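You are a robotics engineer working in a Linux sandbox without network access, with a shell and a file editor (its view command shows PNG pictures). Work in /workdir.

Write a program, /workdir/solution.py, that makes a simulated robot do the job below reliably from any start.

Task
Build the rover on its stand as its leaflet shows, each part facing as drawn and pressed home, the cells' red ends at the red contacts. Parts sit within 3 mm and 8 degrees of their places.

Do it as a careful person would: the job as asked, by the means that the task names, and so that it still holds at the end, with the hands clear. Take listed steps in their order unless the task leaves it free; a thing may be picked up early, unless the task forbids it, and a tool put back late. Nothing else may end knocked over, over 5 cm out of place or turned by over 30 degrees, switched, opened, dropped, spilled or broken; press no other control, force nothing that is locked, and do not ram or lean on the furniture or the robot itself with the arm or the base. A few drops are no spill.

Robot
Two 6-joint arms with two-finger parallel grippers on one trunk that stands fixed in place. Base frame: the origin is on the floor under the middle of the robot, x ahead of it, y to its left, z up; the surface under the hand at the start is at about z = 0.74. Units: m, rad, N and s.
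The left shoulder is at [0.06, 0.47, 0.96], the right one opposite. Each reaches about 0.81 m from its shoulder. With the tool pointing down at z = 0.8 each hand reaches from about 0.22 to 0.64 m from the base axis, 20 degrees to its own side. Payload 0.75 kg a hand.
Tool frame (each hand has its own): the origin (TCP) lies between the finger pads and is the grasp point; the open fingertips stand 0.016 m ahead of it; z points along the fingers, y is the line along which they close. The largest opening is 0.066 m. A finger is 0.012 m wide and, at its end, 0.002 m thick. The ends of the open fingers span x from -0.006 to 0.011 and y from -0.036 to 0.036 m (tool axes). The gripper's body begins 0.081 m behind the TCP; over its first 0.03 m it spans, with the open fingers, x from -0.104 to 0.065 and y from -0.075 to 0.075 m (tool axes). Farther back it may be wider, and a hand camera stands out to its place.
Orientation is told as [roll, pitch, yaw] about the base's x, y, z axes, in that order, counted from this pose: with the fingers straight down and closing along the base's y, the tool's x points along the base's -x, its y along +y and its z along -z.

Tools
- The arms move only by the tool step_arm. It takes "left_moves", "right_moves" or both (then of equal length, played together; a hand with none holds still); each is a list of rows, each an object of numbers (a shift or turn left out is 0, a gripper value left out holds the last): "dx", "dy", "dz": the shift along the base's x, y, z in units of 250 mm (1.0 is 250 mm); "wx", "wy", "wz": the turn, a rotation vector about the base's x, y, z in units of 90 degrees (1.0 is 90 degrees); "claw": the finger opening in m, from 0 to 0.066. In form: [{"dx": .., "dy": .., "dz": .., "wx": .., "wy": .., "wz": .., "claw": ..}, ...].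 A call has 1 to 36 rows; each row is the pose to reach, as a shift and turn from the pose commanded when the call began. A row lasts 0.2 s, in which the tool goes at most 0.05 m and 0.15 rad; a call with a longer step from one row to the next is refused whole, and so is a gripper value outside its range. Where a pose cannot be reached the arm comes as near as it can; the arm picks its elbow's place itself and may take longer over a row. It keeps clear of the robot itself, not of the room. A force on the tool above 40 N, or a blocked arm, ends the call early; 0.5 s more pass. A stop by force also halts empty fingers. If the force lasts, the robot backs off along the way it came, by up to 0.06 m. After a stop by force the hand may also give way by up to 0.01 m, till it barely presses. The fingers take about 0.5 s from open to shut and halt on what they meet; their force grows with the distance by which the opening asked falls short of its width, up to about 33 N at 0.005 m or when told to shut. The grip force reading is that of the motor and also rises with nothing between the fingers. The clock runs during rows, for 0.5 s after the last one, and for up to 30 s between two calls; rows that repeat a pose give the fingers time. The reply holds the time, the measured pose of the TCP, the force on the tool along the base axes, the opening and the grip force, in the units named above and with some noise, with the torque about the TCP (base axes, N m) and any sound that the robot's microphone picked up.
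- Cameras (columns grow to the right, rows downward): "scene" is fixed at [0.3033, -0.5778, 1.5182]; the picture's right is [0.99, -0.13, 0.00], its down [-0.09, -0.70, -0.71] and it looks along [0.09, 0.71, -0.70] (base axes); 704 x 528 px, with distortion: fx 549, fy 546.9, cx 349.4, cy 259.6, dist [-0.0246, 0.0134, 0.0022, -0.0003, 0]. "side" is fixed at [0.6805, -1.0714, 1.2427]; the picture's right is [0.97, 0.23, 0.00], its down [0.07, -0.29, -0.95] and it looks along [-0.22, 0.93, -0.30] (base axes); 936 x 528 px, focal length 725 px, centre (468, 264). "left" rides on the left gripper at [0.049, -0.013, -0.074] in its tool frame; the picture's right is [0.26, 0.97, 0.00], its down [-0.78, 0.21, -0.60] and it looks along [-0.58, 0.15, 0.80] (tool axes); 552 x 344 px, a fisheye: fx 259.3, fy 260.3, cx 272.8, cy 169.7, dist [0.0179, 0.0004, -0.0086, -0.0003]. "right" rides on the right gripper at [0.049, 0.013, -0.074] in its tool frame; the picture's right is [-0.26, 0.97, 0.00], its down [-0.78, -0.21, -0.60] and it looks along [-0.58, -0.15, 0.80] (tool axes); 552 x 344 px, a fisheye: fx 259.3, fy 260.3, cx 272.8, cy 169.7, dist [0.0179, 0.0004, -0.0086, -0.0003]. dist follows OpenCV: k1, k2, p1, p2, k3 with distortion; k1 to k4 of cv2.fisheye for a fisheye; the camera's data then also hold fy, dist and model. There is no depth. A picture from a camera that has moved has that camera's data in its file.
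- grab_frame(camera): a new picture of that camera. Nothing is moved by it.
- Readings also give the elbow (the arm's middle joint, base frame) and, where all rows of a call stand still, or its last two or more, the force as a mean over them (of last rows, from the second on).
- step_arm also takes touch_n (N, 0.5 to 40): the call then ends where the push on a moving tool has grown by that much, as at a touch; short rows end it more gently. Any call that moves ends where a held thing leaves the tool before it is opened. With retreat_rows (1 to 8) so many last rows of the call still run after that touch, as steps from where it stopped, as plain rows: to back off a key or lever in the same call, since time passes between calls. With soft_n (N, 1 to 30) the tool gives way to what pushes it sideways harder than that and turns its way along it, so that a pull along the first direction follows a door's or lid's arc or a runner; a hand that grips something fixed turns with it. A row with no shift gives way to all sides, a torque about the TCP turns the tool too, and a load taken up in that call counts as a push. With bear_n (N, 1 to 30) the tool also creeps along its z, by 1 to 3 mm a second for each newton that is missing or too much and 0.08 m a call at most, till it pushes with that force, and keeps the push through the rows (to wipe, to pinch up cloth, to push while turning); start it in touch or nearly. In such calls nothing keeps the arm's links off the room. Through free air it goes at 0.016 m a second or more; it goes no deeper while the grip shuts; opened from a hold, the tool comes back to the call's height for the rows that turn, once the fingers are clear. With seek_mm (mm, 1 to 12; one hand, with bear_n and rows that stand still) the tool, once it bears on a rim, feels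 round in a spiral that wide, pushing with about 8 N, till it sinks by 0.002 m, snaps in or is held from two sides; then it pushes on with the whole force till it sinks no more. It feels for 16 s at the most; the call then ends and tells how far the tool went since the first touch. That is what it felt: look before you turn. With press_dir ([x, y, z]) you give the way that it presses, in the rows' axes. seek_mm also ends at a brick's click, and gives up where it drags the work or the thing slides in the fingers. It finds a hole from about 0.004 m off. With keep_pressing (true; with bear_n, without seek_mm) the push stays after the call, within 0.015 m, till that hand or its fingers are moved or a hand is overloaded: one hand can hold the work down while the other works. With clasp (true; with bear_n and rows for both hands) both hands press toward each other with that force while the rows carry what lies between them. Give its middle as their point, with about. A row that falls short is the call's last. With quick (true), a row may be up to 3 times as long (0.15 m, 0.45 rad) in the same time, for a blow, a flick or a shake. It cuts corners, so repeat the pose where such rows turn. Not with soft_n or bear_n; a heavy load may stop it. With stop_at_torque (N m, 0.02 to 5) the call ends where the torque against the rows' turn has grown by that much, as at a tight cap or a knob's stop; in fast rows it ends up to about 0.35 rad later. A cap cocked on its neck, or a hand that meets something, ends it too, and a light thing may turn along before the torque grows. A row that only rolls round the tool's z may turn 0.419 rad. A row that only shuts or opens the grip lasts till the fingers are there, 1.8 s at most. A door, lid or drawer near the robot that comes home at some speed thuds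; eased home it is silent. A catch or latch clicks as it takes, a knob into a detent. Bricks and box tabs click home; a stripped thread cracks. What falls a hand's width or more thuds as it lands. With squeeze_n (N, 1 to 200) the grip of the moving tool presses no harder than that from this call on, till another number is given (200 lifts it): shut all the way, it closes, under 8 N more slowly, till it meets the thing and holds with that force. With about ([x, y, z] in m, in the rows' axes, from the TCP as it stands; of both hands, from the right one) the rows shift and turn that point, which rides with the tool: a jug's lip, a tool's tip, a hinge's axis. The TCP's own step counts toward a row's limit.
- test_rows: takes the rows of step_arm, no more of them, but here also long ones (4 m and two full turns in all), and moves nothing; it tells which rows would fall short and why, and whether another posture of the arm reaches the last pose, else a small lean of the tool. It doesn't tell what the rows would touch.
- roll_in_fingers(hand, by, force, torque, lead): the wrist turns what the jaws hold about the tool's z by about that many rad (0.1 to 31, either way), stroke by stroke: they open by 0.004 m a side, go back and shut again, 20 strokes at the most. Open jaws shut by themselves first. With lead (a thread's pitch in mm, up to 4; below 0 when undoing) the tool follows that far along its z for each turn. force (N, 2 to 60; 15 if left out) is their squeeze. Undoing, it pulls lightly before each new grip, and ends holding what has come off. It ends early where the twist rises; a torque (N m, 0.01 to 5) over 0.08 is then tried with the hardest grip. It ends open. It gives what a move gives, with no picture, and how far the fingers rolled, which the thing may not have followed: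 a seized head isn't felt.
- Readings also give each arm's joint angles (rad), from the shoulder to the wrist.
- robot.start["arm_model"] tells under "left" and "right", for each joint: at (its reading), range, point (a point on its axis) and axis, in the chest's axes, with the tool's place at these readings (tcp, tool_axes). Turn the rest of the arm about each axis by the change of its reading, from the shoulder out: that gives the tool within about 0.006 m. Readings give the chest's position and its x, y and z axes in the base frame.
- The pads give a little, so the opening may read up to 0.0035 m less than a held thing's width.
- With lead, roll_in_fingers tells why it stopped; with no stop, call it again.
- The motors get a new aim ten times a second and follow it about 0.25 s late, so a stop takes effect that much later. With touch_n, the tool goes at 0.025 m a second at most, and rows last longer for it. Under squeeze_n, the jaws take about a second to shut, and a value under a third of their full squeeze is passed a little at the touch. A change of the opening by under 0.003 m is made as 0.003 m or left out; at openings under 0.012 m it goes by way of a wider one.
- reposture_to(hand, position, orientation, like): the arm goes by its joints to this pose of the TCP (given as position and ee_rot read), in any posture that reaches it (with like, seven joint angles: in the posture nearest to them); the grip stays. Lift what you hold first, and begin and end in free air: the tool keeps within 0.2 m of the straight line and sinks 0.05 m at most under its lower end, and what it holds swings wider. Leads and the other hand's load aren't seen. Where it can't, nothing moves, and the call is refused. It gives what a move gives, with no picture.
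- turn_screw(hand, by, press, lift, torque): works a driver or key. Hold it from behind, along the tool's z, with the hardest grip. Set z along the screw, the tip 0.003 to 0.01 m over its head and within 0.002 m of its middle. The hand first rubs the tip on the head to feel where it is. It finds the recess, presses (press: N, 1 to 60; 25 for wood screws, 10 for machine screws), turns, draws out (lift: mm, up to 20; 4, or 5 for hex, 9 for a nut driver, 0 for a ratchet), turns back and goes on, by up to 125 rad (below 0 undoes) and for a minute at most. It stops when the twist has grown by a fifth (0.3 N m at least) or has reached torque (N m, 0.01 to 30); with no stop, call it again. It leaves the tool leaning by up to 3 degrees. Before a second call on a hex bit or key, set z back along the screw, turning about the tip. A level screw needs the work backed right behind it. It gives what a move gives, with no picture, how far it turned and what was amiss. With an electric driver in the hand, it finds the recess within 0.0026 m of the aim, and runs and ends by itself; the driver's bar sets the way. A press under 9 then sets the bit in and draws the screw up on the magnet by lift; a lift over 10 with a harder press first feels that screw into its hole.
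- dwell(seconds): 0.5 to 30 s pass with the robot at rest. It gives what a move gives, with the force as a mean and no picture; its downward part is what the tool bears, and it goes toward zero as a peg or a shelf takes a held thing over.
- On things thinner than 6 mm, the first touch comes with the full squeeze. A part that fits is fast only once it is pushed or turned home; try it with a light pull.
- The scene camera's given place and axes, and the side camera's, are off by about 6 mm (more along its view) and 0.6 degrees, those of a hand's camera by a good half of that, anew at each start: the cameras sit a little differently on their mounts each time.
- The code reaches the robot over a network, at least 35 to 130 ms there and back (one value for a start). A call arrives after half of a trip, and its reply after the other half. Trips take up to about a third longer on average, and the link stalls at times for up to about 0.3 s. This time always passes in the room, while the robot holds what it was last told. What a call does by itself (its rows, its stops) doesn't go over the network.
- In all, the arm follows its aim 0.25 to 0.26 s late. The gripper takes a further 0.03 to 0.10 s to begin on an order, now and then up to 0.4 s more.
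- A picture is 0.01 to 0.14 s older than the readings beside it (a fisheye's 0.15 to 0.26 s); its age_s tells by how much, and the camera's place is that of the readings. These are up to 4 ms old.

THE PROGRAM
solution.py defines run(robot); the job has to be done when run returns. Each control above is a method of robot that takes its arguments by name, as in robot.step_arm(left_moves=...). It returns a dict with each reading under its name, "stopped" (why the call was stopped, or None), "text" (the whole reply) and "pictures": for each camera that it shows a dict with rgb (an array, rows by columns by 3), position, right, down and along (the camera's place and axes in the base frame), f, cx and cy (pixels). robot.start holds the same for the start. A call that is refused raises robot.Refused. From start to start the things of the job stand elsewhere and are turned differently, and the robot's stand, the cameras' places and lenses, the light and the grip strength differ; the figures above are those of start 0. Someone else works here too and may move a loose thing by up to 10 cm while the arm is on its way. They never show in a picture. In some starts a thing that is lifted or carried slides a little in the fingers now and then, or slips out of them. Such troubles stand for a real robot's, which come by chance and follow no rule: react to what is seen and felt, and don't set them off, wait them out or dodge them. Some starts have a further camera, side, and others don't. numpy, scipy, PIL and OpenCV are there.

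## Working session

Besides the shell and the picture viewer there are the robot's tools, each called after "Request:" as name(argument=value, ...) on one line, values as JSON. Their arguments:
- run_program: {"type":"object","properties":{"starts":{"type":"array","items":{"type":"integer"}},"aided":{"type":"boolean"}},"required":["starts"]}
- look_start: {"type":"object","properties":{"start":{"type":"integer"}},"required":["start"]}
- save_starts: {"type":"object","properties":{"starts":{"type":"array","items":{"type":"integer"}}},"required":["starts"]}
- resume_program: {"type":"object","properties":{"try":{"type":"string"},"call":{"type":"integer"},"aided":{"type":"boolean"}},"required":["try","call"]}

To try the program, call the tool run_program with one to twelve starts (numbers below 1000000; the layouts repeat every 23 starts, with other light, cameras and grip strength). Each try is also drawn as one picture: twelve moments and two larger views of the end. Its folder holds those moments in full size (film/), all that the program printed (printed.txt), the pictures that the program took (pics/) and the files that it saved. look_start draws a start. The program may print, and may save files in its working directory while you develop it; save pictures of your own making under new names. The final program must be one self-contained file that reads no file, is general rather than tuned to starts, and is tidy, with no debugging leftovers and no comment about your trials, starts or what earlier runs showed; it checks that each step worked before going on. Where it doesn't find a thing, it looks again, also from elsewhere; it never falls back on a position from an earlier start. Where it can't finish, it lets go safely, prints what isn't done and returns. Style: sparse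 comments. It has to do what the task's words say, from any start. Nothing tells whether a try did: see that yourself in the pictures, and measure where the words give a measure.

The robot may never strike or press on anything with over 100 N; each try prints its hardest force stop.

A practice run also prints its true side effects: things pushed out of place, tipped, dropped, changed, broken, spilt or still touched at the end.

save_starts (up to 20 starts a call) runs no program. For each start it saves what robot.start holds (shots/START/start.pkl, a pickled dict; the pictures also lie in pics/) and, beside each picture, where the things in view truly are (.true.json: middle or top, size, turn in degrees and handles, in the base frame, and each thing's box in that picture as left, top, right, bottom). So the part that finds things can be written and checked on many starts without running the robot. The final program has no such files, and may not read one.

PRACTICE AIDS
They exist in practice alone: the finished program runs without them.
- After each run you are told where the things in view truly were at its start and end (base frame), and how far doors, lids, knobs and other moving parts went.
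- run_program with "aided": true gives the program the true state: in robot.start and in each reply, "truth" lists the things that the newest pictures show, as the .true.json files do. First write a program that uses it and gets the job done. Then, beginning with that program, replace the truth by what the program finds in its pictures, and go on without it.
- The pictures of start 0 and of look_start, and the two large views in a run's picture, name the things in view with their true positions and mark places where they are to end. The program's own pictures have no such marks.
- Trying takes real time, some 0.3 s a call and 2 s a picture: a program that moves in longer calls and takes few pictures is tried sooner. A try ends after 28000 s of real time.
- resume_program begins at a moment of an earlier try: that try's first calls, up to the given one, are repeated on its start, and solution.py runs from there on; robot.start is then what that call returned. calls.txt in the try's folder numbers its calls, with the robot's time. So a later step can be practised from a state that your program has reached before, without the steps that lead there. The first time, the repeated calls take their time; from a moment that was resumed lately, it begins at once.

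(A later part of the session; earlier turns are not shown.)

```bash
cd /workdir; cat src/c_models.py; cat V.py; cat t_dev.py
```

```text
# ---------------------------------------------------------------- shapes
# The world's origin is on the mat under the middle of the chassis. A part's origin is the
# middle of the end that goes in first, and its axes are the world's once it is in place.

def both(*values):
    return itertools.product(*[(-v, v) for v in values])


def chassis():
    deck = 54.6
    solids = [box("blue", (0, 0), (110.0, 41.37), (51.80, deck), corner=2.0),
              box("black", (-55.55, 0), (9.00, 7.55), (deck, 68.45), 1.70),
              box("black", (-81.40, 0), (3.80, 7.50), (deck, 69.40), 1.40),
              box("black", (-104.25, 0), (5.30, 17.65), (deck, 63.05), 2.45),
              box("black", (63.60, -28.80), (3.55, 9.80), (deck, 63.41), 2.30),
              rod("black", (86.60, 0), [(10.65, deck), (10.65, 77.50)], 7.30)]
    for side in (-1, 1):
        solids.append(rod("black", (-58.55, side * 30.75), [(6.80, deck), (6.80, 63.40)], 4.60))
        for x in (-30.70, 44.90):
            solids += [rod("white", (x, side * 21.90), [(2.90, deck), (2.90, 81.50)]),
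                       rod("white", (x, side * 21.90), [(1.44, 81.50), (1.44, 85.40), (0.5, 87.40)])]
        for x in (-38.75, 52.90):
            solids.append(box("yellow", (x, side * 29.0), (17.60, 10.60), (30.00, 51.80)))
        for x in (-44.50, 59.00):
            solids += [rod("white", (x, 40.70), [(4.80, side * 39.6), (4.80, side * 46.70)], axis="y"),
                       rod("white", (x, 40.70), [(2.60, side * 46.70), (2.60, side * 57.90), (1.2, side * 60.60)], axis="y")]
    for x in (-9.80, 24.00):
        solids += [box("black", (x, 0), (12.35, 36.60), (deck, 56.50)),
                   box("black", (x, 34.80), (5.95, 1.90), (56.50, 72.30)),
                   box("red", (x, -34.80), (5.95, 1.90), (56.50, 72.30)),
                   box("red", (x, -24.80), (6.00, 7.00), (56.50, 56.8))]
        solids += [box("black", (x + a, b), (1.30, 2.91), (56.50, 66.30)) for a, b in both(11.00, 19.85)]
    return solids


def fixtures():
    plates = [((7.3, 0), (88, 41.2)), ((-97.5, 159.5), (42, 42)), ((92.1, 239.3), (32, 95)), ((102.1, -224.2), (25, 110)),
              ((-2.7, -224.2), (18, 100)), ((-102.6, -214.2), (13, 35)), ((-67.5, 274.6), (30, 19.5))]
    pockets = [((102.1, -224.2), (9.3, 7.8), 16.7), ((102.1, -296.2), (4.3, 8.1), 15.7), ((-2.7, -156.2), (5.9, 16), 12.8),
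               ((-2.7, -216.2), (4.1, 10.4), 11.7), ((-102.6, -214.2), (5.9, 18.3), 12.8)]
    pockets += [((x, 159.8), (12.5, 35.8), 10) for x in (-115.7, -75.7)]
    pockets += [((92.2, 171 + 46 * k), (26.5, 13.4), 14) for k in range(4)]
    solids = [box("white", at, half, (0, 4)) for at, half in plates]
    solids += [box("white", at, half, (4, top), 2.9) for at, half, top in pockets]
    solids += [rod("white", (-2.7, y), [(7.0, 4), (7.0, 12.9)], 3.8) for y in (-258.1, -298.1)]
    solids += [box("white", (-67.5, y), (30, 4), (4, 10)) for y in (259.1, 289.5)]
    return solids + [rod("white", (102.1, -146.2), [(9.8, 4), (9.8, 16.8)], 6.3), box("white", (7.3, 0), (73, 14), (4, 51))]


def bench():
    return [box("mat", (112.5, 0), (304.5, 393.5), (-1.0, 0), corner=20.0),
            box("slate", (112.5, -846), (304.5, 393.5), (-1.0, 0), corner=20.0),
            box("wood", (150, -400), (367, 833), (-30, -1.0))]


def next_station():
    return [box("blind", (150, -730), (367, 230), (0, 120)), box("blind", (360, -750), (160, 220), (120, 280))]


def back_wall():
    return [box("paper", (540, 0), (10, 1500), (-700, 900))]


def leaflet():
    return [box("paper", (0, 0), (1.5, 213.5), (0, 299.0))]


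def leaflet_foot():
    return [box("paper", (95.5, 0), (95.5, 213.5), (0, 2.0))]


def cell():
    return [rod("red", (0, 9.0), [(9.0, -32.5), (9.0, -20.00)], axis="y"),
            rod("lime", (0, 9.0), [(9.0, -20.00), (9.0, 32.5)], axis="y")]


def lamp():
    return [rod("silver", (0, 0), [(3.5, 0), (3.5, 8.0)]),
            rod("orange", (0, 0), [(7.0, 8.0), (7.0, 19.0), (5.6, 22.8), (0.5, 24.0)])]


def fuse():
    return [box("silver", (0, 0), (0.8, 7.3), (0, 7.0)),
            box("pink", (0, 0), (2.5, 9.5), (7.0, 20.0))]


def computer():
    solids = [box("green", (0, 0), (44.0, 28.0), (0, 1.6), corner=2.5),
              box("black", (6.0, 0), (12.2, 12.2), (1.6, 6.2), 1.8),
              box("black", (6.0, 0), (7.5, 7.5), (1.6, 2.4)),
              box("black", (-27.0, 0), (4.6, 14.7), (1.6, 9.6), 1.8)]
    solids += [box("silver", (35.5, y), (8.4, 7.2), (1.6, 16.6)) for y in (-8.0, 8.0)]
    return solids + [rod("silver", at, [(3.2, 1.6), (3.2, 1.7)], 1.6) for at in both(38.0, 22.0)]


def motor_board():
    solids = [box("black", (0, 0), (2.2, 12.5), (0, 7.5)),
              box("red", (0, 0), (12.0, 20.0), (7.5, 9.1)),
              box("black", (6.0, 0), (3.5, 5.5), (9.1, 9.9))]
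    for side in (-1, 1):
        solids += [box("blue", (-7.0, side * 10.0), (4.3, 9.0), (9.1, 18.7)),
                   rod("silver", (7.0, side * 14.0), [(3.4, 9.1), (3.4, 19.0)])]
    return solids


def heat_sink():
    pins = (-8.7, -2.9, 2.9, 8.7)
    return [box("copper", (0, 0), (10.0, 10.0), (0, 5.0))] + [
        box("copper", (x, y), (1.3, 1.3), (5.0, 16.0)) for x in pins for y in pins]


def scanner():
    return [rod("black", (0, 0), [(6.0, 0), (6.0, 12.0)]),
            rod("white", (0, 0), [(21.0, 12.0), (21.0, 21.8)]),
            rod("black", (0, 0), [(19.3, 21.8), (19.3, 28.8)]),
            rod("white", (0, 0), [(21.0, 28.8), (21.0, 33.8), (19.1, 36.0)])]


def bumper():
    return [box("black", (0, 0), (2.6, 15.0), (0, 8.0)),
            box("red", (0, 0), (6.0, 50.0), (8.0, 20.0), corner=3.0)]


def mast():
    return [box("grey", (0, 0), (6.0, 4.5), (0, 12.0)),
            box("grey", (0, 0), (8.0, 6.6), (12.0, 74.60)),
            box("grey", (-2.00, 0), (11.00, 17.0), (74.60, 102.0)),
            rod("black", (0, 88.0), [(7.0, -18.0), (7.0, -12.0)], axis="x")]


def range_sensor():
    return [box("black", (0, 0), (1.2, 5.0), (0, 11.0)),
            box("teal", (0, 0), (1.2, 22.5), (11.0, 32.0))] + [
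        rod("silver", (y, 21.8), [(8.0, -13.6), (8.0, -1.2)], axis="x") for y in (-13.0, 13.0)]


def wheel():
    return [rod("black", (0, 0), [(26.2, -9.7), (27.7, -8.0), (27.7, 8.0), (26.2, 9.7)], 21.1, axis="y"),
            rod("yellow", (0, 0), [(21.1, -8.9), (21.1, 8.9)], 5.9, axis="y"),
            rod("yellow", (0, 0), [(5.9, -10.0), (5.9, 10.0)], 3.9, axis="y")]


def fingers(gap, colour):
    blade = [(x, y, 16) for x in (-3.05, 6.7) for y in (-0.05, 2.15)] + [(17.7, 6.2, -36), (17.7, 25, -36), (-19, 25, -36)]
    blade += [(-28.5, 7.3, -57), (-28.5, 27.1, -57), (18.2, 7.3, -57), (18.2, 27.1, -57)]
    boss = loft([(circle(9.6), y) for y in (7.5, 26.6)], (16.8, -49.2), "y")
    root = loft([(rectangle(19.1, 9.5), z) for z in (-81, -57)], (-0.9, 17.5), "z")
    return [(colour, (np.array(points) + (0, gap / 2, 0)) * (1, side, 1), None, 0, "z")
            for side in (1, -1) for points in (blade, boss, root)]


def palm():
    return [box("blind", (0, 0), (22, 75), (-120, -81)), box("blind", (-32, 0), (72, 34), (-135, -82)),
            rod("blind", (0, 0), [(40, -200), (40, -135)])]


@functools.cache
def hand_spheres(side):
    """Centres, radii and, for the fingers, the side to which they open; far from the tips they leave more room."""
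    rows = []
    for h in (1.2, 3.5, 6.5, 10.3, 15, 21, 28.5, 38, 50, 65, 83):
        k = min(h, 58)
        r = 1.0 + 0.16 * k
        for x in np.linspace(-3.05 - 0.35 * k + r, 6.7 + 0.21 * k - r, 4 if h < 5 else 3):
            rows += [(x, s * (0.12 * k + r), 16 - h, r + 0.05 * h, s) for s in (-1, 1)]
    rows += [(17, s * 17, -49, 15, s) for s in (-1, 1)]
    rows += [(0, y, -99, 27, 0) for y in (-56, -28, 0, 28, 56)]
    rows += [(0, 0, -130, 44, 0), (0, 0, -165, 44, 0), (0, 0, -200, 50, 0), (-45, 0, -112, 27, 0),
             (-80, -8, -104, 34, 0), (-80, 8, -104, 34, 0), (52, 13 * side, -86, 23, 0), (35, 13 * side, -110, 23, 0)]
    rows = np.array(rows)
    return rows[:, :3], rows[:, 3], rows[:, 4]


def hand_at(Ts, gap, side=0):
    """Spheres that fill a hand at each tool pose."""
    centres, radii, opening = hand_spheres(side)
    local = centres + (np.minimum(gap, 66.0)[..., None] * opening / 2)[..., None] * EY
    return local @ np.swapaxes(Ts[..., :3, :3], -1, -2) + Ts[..., None, :3, 3], radii
import pickle,json,time,sys,glob,os,re
for _f in sorted(glob.glob('/workdir/src/*.py')): exec(compile(open(_f).read(),_f,'exec'))
def dbg(*a): print(*a)
def dbg_match(*a): pass
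dbg_step=dbg_sight=dbg_match
np.set_printoptions(precision=2,suppress=True,linewidth=170)
def start(s): return pickle.load(open(f'/workdir/shots/{s}/start.pkl','rb'))
def gam(rgb,g=.65): return (255*(rgb/255.)**g).astype(np.uint8)
def overlay(p,outlines,sc=3,box=None,g=.65):
    im=cv2.resize(gam(p.rgb,g),None,fx=sc,fy=sc,interpolation=cv2.INTER_CUBIC)
    for o in outlines:
        w=getattr(o,'weights',np.ones(len(o.pixels)))
        for (u,v),a in zip(o.pixels,w): cv2.circle(im,(int(((u+.5)*sc-.5)*16),int(((v+.5)*sc-.5)*16)),13,(0,255,0) if a>.4 else (255,0,255),-1,cv2.LINE_AA,4)
    if box is not None: im=im[max(0,int(box[1]*sc)):int(box[3]*sc),max(0,int(box[0]*sc)):int(box[2]*sc)]
    return im
def around(p,shape,T,size=300,outl=None,pad=1.15,text='',draw=True):
    X=apply(T,shape.middle); c=p.project(X)[0]; r=pad*shape.radius*p.focal[0]/np.linalg.norm(X-p.T[:3,3])+4; k=size/(2*r)
    M=np.array([[k,0,size/2-k*c[0]],[0,k,size/2-k*c[1]]]); im=cv2.warpAffine(gam(p.rgb),M,(size,size),flags=cv2.INTER_CUBIC)
    if draw:
        o=outl or Outline(p,shape,T,[b for b in p.bodies if b[0] is not shape or apart(b[1],T)[0]>8],max(1.5,5/k)); w=getattr(o,'weights',np.ones(len(o.pixels)))
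        for uv,a in zip(o.pixels@M[:,:2].T+M[:,2],w): cv2.circle(im,tuple((uv*16).astype(int)),13,(0,255,0) if a>.4 else (255,0,255),-1,cv2.LINE_AA,4)
    if text: cv2.putText(im,text,(3,14),0,.45,(0,0,0),3); cv2.putText(im,text,(3,14),0,.45,(255,255,0),1)
    return im
def sheet(ims,nc,out='/workdir/tmp/a.png'):
    H=max(i.shape[0] for i in ims); W=max(i.shape[1] for i in ims)
    ims=[np.pad(i,((0,H-i.shape[0]),(0,W-i.shape[1]),(0,0))) for i in ims]
    while len(ims)%nc: ims.append(ims[0]*0)
    cv2.imwrite(out,np.vstack([np.hstack(ims[i:i+nc]) for i in range(0,len(ims),nc)])[...,::-1])
def truth0(s):
    T={}
    for f in glob.glob(f'/workdir/shots/{s%23}/pics/000_*.true.json'):
        for t in json.load(open(f))['things']: T[(t['name'],tuple(t['centre']))]=t
    return list(T.values())
def centre(s):
    w=min([t['centre'] for t in truth0(s) if t['name']=='rover wheel'],key=lambda c:c[1])
    return np.array([w[0]*1000-93,w[1]*1000-172,740])
def ang(step): return np.array(step)*[1,1,1,57.3,57.3,57.3]
class Replay:
    def __init__(s,run):
        D=s.D=pickle.load(open(f'/workdir/runs/{run}/log.pkl','rb')); s.dz=pose((0,0,-2.4*run.startswith('010'))); s.log=D['log']; s.n=int(run.split('start')[1]); s.c=centre(s.n); s.cal=[]
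        for k,a in enumerate(D['arms']):
            c=Calibration(Chain(2*k-1,a['shoulder'],a['heading'])); S=a['sightings']; c.add(*S[0]); c.sightings=list(S[:-1]); c.add(*S[-1]); c.add(*c.sightings.pop()); s.cal.append(c)
        T=D['easel']; s.fixed=STATION+[(LEAFLET,T),(LEAFLET_FOOT,T@inv(LEAFLET_LEAN))]
        s.racked=[(CELL,pose((-115.7+40*k,159.8,4))) for k in range(2)]+[(WHEEL,pose((92.2,171+46*k,31))) for k in range(4)]
    def pic(s,i,extra=[]):
        e=s.log[i]; p=Picture(e['data']); tools=[s.dz@c.predict(q)[0] for c,q in zip(s.cal,e['q'])]
        k={'left':0,'right':1}.get(e['cam']); T=s.dz@s.D['scene'] if k is None else tools[k]@s.D['arms'][k]['mount']
        p.hands=[(finger_shape(round(g) or -2),t) for g,t in zip(e['gap'],tools)]
        return p.posed(T,s.fixed+s.racked+extra+p.hands)
CELL,WHEEL=Shape(cell()),Shape(wheel())
NAMES={'rover computer':'computer','rover heat sink':'heat sink','motor board':'motor board','rover fuse':'fuse','rover lamp':'lamp','laser scanner':'scanner','camera mast':'mast','range sensor':'range sensor','rover bumper':'bumper','rover wheel':'wheel','rover cell':'cell'}
def groups(R):
    G={}
    for i,e in enumerate(R.log):
        if isinstance(e['tag'],tuple) and e['tag'][0] in NAMES: G.setdefault((NAMES[e['tag'][0]],tuple(e['tag'][1])),[]).append(i)
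    return G
class FakeRobot:
    def __init__(s,n): s.start=start(n)
def offline(run, cls=None):
    """A bench with a replay's calibration and parts found from its pictures."""
    R=Replay(run); R.racked=[]
    b=(cls or Finder)(FakeRobot(R.n),[Part(x.name) for x in SEATS]); b.easel=R.fixed[3:]; b.margin=20
    for a,c,d in zip(b.arms,R.cal,R.D['arms']):
        a.chain=c.chain; a.calibration=c; a.mount=d['mount']
        T=a.motors.forward(a.home); b.link.reply[a.name+'_position']=T[:3,3]/1000; b.link.reply[a.name+'_ee_rot']=Rotation.from_matrix(T[:3,:3]@TOOL_DOWN).as_euler('xyz')
    f=f'/workdir/tmp/found_{run}.pkl'
    if not os.path.exists(f):
        C=Chart([R.pic(i) for i in range(17)])
        for p in b.lost(): b.identify(p,C)
        pickle.dump([p.T for p in b.parts],open(f,'wb'))
    for p,T in zip(b.parts,pickle.load(open(f,'rb'))):
        p.T=T.copy()
        if p.name not in RACKED: p.T[2,3]-=min(p.kind.lowest(p.T),0) if p.kind.lowest(p.T)<0 else p.kind.lowest(p.T)*(p.kind.lowest(p.T)<3)
    return b
class Log:
    def __init__(s,run):
        D=s.D=pickle.load(open(f'/workdir/runs/{run}/log.pkl','rb')); s.n=int(run.split('start')[1]); s.c=centre(s.n); s.calls,s.pics,s.matches=D['calls'],D['pics'],D['matches']
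    def pic(s,i,but=()):
        e=s.pics[i]; p=Picture(dict(e['data'],rgb=cv2.imdecode(e['jpg'],1))); k={'left':0,'right':1}.get(e['cam'])
        p.hands=[(finger_shape(round(g) or -2),t) for g,t in zip(e['gap'],e['tool'])]
        bodies=[(CHASSIS,e.get('rover',pose()))]+STATION[1:]+list(zip((LEAFLET,LEAFLET_FOOT),e['easel']))+p.hands
        for n,T,h,grip,seated in e['parts']:
            if n in but and not seated: continue
            if h: bodies.append((KINDS[n].shape,e['tool'][h=='right']@grip))
            elif T is not None: bodies.append((KINDS[n].shape,T))
        return p.posed(e['scene'] if k is None else e['tool'][k]@e['mount'][k],bodies)
def motors(side): return Chain(side,(60,-470*side,960))
def reply_pose(r,h): return pose(np.array(r[h+'_position'])*1000,Rotation.from_euler('xyz',r[h+'_ee_rot']).as_matrix()@TOOL_DOWN)
ROW=np.array([250,250,250,np.pi/2,np.pi/2,np.pi/2])
def row_step(w): return np.array([w.get(a,0) for a in ('dx','dy','dz','wx','wy','wz')])*ROW
def bench_from(run, i, cls=None):
    """The bench as it was believed to be at picture i of a run."""
    L=Log(run); e=L.pics[i]
    b=(cls or Builder)(FakeRobot(L.n%23),[Part(x.name) for x in SEATS]); b.margin=20; b.easel=list(zip((LEAFLET,LEAFLET_FOOT),e['easel'])); b.rover=e['rover']; b.scene_camera=e['scene']
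    for k,(a,d) in enumerate(zip(b.arms,L.D['arms'])):
        a.chain=Chain(2*k-1,d['shoulder'],d['heading']); c=a.calibration=Calibration(a.chain); S=d['sightings']; c.add(*S[0]); c.sightings=list(S[:-1]); c.add(*S[-1]); c.add(*c.sightings.pop()); a.mount=d['mount']
        T=a.motors.forward(e['q'][k]); b.link.reply[a.name+'_position']=T[:3,3]/1000; b.link.reply[a.name+'_ee_rot']=Rotation.from_matrix(T[:3,:3]@TOOL_DOWN).as_euler('xyz'); b.link.reply[a.name+'_finger_gap']=e['gap'][k]/1000
        a.aim=a.q-a.sag(a.q)
    a=b.arms[0]; R=rot(-a.chain.heading*EZ); origin=pose(a.motors.shoulder-R@a.chain.shoulder,R)
    b.walls.append((Shape([box("blind", (PEDESTAL[0] - 300, 0), (300, 620), (600, PEDESTAL[1]))], 100), inv(origin)))
    for p,s,(n,T,h,grip,seated) in zip(b.parts,SEATS,e['parts']):
        p.T,p.grip,p.seat=T,grip,s if seated else None
        if h: p.holder=b.arms[h=='right']; p.holder.load=p; p.width=p.holder.gap+1; p.likeness=1
    return L,b
def survey_pictures(run):
    """The bench at the first identification and the pictures taken until then, posed by the final calibration."""
    n=int(re.search(r'p(\d+) identify',open(f'/workdir/runs/{run}/dbg.txt').read()).group(1)); L,b=bench_from(run,n); P=[]
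    for i,e in enumerate(L.pics[:n+1]):
        p=Picture(dict(e['data'],rgb=cv2.imdecode(e['jpg'],1))); k={'left':0,'right':1}.get(e['cam']); tools=[a.calibration.predict(q)[0] for a,q in zip(b.arms,e['q'])]
        p.hands=[x for g,t in zip(e['gap'],tools) for x in ((finger_shape(round(g) or -2),t),(PALM,t))]
        P.append(p.posed(b.scene_camera if k is None else tools[k]@b.arms[k].mount,b.bodies()+p.hands))
    return L,b,P
def true_middles(L,name): return np.array([t['centre'] for t in truth0(L.n) if NAMES.get(t['name'])==name])*1000-L.c
import pickle, time, re, traceback, os, resource
np.set_printoptions(precision=1, suppress=True, linewidth=250)
DEV = dict(b=None, lines=[], pics=[], matches=[], calls=[], shots=[], truth={}, failed=[])
def ang(step): return np.array(step) * [1, 1, 1, 57.3, 57.3, 57.3]
def extra(r):
    return " | ".join(l for l in r["text"].split("\n") if not re.match(r"(t|left_[a-z_ ]+|right_[a-z_ ]+|chest [a-z]+|.* joints allow a turn.*|stops so far):", l))[:300]
def dbg(*a):
    b = DEV["b"]
    if a[0] == "after": a += ("rss", resource.getrusage(0).ru_maxrss // 1000)
    line = "%4.0f c%d p%d " % (b.link.reply["t"], len(DEV["calls"]), len(DEV["pics"]) - 1) + " ".join(str(x) for x in a)
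    open("dbg.txt", "a").write(line + "\n")
def dbg_match(part, T, found, pictures, outlines, score):
    ims = []
    for picture, outline in zip(pictures, outlines):
        X = apply(found, part.shape.middle); c = picture.project(X)[0]; r = 1.25 * part.shape.radius * picture.focal[0] / length(X - picture.T[:3, 3]) + 12; k = 260 / (2 * r)
        M = np.array([[k, 0, 130 - k * c[0]], [0, k, 130 - k * c[1]]]); im = cv2.warpAffine((255 * (picture.rgb / 255.) ** .65).astype(np.uint8), M, (260, 260), flags=cv2.INTER_CUBIC)
        for uv, a in list(zip(outline.pixels @ M[:, :2].T + M[:, 2], outline.weights)): cv2.circle(im, tuple((uv * 16).astype(int)), 10, (0, 255, 0) if a > .4 else (255, 0, 255), -1, cv2.LINE_AA, 4)
        text = "p%d %s %.2f w%.2f" % (len(DEV["pics"]) - 1, part.name, score, outline.weights.mean() if len(outline.weights) else 0)
        cv2.putText(im, text, (3, 14), 0, .42, (0, 0, 0), 3); cv2.putText(im, text, (3, 14), 0, .42, (255, 255, 0), 1); ims.append(im)
    os.makedirs("m", exist_ok=True); cv2.imwrite("m/%03d_%03d.jpg" % (len(DEV["pics"]) - 1, len(DEV["matches"])), np.hstack(ims)[..., ::-1])
    DEV["matches"].append(dict(pic=len(DEV["pics"]) - 1, name=part.name, prior=T, found=found, score=score, cam=[p.T for p in pictures], grey=[p.grey for p in pictures], w=[o.weights.mean() if len(o.weights) else 0 for o in outlines]))
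def dbg_after(b, arm, part, seat, like):
    pictures = [p for p in (b.look(hand, part) for hand in b.arms) if p.sighted]
    if pictures:
        seen, score = b.match(part, part.T, pictures, 2, 3); goal = b.place(seat, pose())
        dbg("after", part.name, bool(part.seat), len(pictures), "%.2f" % score, apply(seen, part.kind.tip) - apply(goal, part.kind.tip), "%.1f" % (part.kind.gap(seen, goal)[1] / DEG), "w", np.array(DEV["matches"][-1]["w"]) * 10)
class TimeUp(Exception): pass
_fill = Builder.fill
def _go_on(self, seat):
    try: _fill(self, seat)
    except Trouble as trouble:
        dbg("GAVE UP", seat.name, trouble); DEV["failed"].append(seat.name); self.finish()
        spare = [p for p in self.parts if p.name == seat.name and not p.seat]
        part = min(spare, key=lambda p: -1 if p.holder else np.inf if p.T is None else length(p.middle - seat.T[:3, 3])); part.seat = "abandoned"
        if part.holder: part.holder.grip(66); part.holder.load = part.holder = None; part.T = None
        if part.T is None: part.T = pose((0, 0, -500))
        if seat.name == "computer": raise
Builder.fill = _go_on
def dbg_step(arm, left, aside, turn, way):
    b = DEV["b"]
    open("steps.txt", "a").write("%4.0f c%d %s left %.1f aside %s turn %s push %.1f F %s lag %s\n" % (b.link.reply["t"], len(DEV["calls"]), arm.name, left, aside, turn * 57.3, arm.push(way), arm.force, arm.lag * 1e3))
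def dbg_sight(arm, b, T, outline, doubt):
    open("sight.txt", "a").write("%4.0f p%d %s doubt %.1f jolted %d step %s n %.0f w %.2f\n" % (b.link.reply["t"], len(DEV["pics"]) - 1, arm.name, doubt, b.link.jolted, ang(between(b.rover, T)), outline.weights.sum(), outline.weights.mean() if len(outline.weights) else 0))
class Spy:
    def __init__(s, robot): s.r, s.start, s.Refused = robot, robot.start, robot.Refused
    def step_arm(s, **k):
        r = s.r.step_arm(**k); DEV["calls"].append((k, {a: v for a, v in r.items() if a not in ("pictures", "truth")})); DEV["shots"].append([a.aim for a in DEV["b"].arms])
        if r["t"] > 3600: raise TimeUp()
        if r["stopped"] or re.search("heard|reach|crack|clear|short", extra(r)): dbg("  ~", r["stopped"], extra(r))
        return r
    def grab_frame(s, camera):
        r = s.r.grab_frame(camera=camera); b = DEV["b"]; DEV["calls"].append((camera, None)); d = r["pictures"][camera]
        DEV["pics"].append(dict(cam=camera, data={k: v for k, v in d.items() if k != "rgb"}, jpg=cv2.imencode(".png", d["rgb"])[1], truth=r.get("truth"), q=[a.q for a in b.arms], gap=[a.gap for a in b.arms], tool=[a.tool for a in b.arms],
                                mount=[a.mount for a in b.arms], scene=b.scene_camera, rover=b.rover, easel=[T for _, T in b.easel], parts=[(p.name, p.T, p.holder and p.holder.name, p.grip, bool(p.seat)) for p in b.parts]))
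        return r
_run, _init = run, Bench.__init__
def _spy_init(self, robot, parts):
    DEV["b"] = self; _init(self, robot, parts)
Bench.__init__ = _spy_init
def run(robot):
    t0 = time.process_time()
    try: _run(Spy(robot))
    except Exception: print(traceback.format_exc()[-900:])
    b = DEV["b"]
    print("t %.0f cpu %.0f pics %d calls %d seated %d" % (b.link.reply["t"], time.process_time() - t0, len(DEV["pics"]), len(DEV["calls"]), sum(isinstance(p.seat, Seat) for p in b.parts)), DEV["failed"], "rss", resource.getrusage(0).ru_maxrss // 1000)
    pickle.dump(dict(aims=DEV["shots"], pics=DEV["pics"], matches=DEV["matches"], calls=DEV["calls"], arms=[dict(mount=a.mount, shoulder=a.chain.shoulder, heading=a.chain.heading, sightings=a.calibration.sightings) for a in b.arms]), open("log.pkl", "wb"))
```

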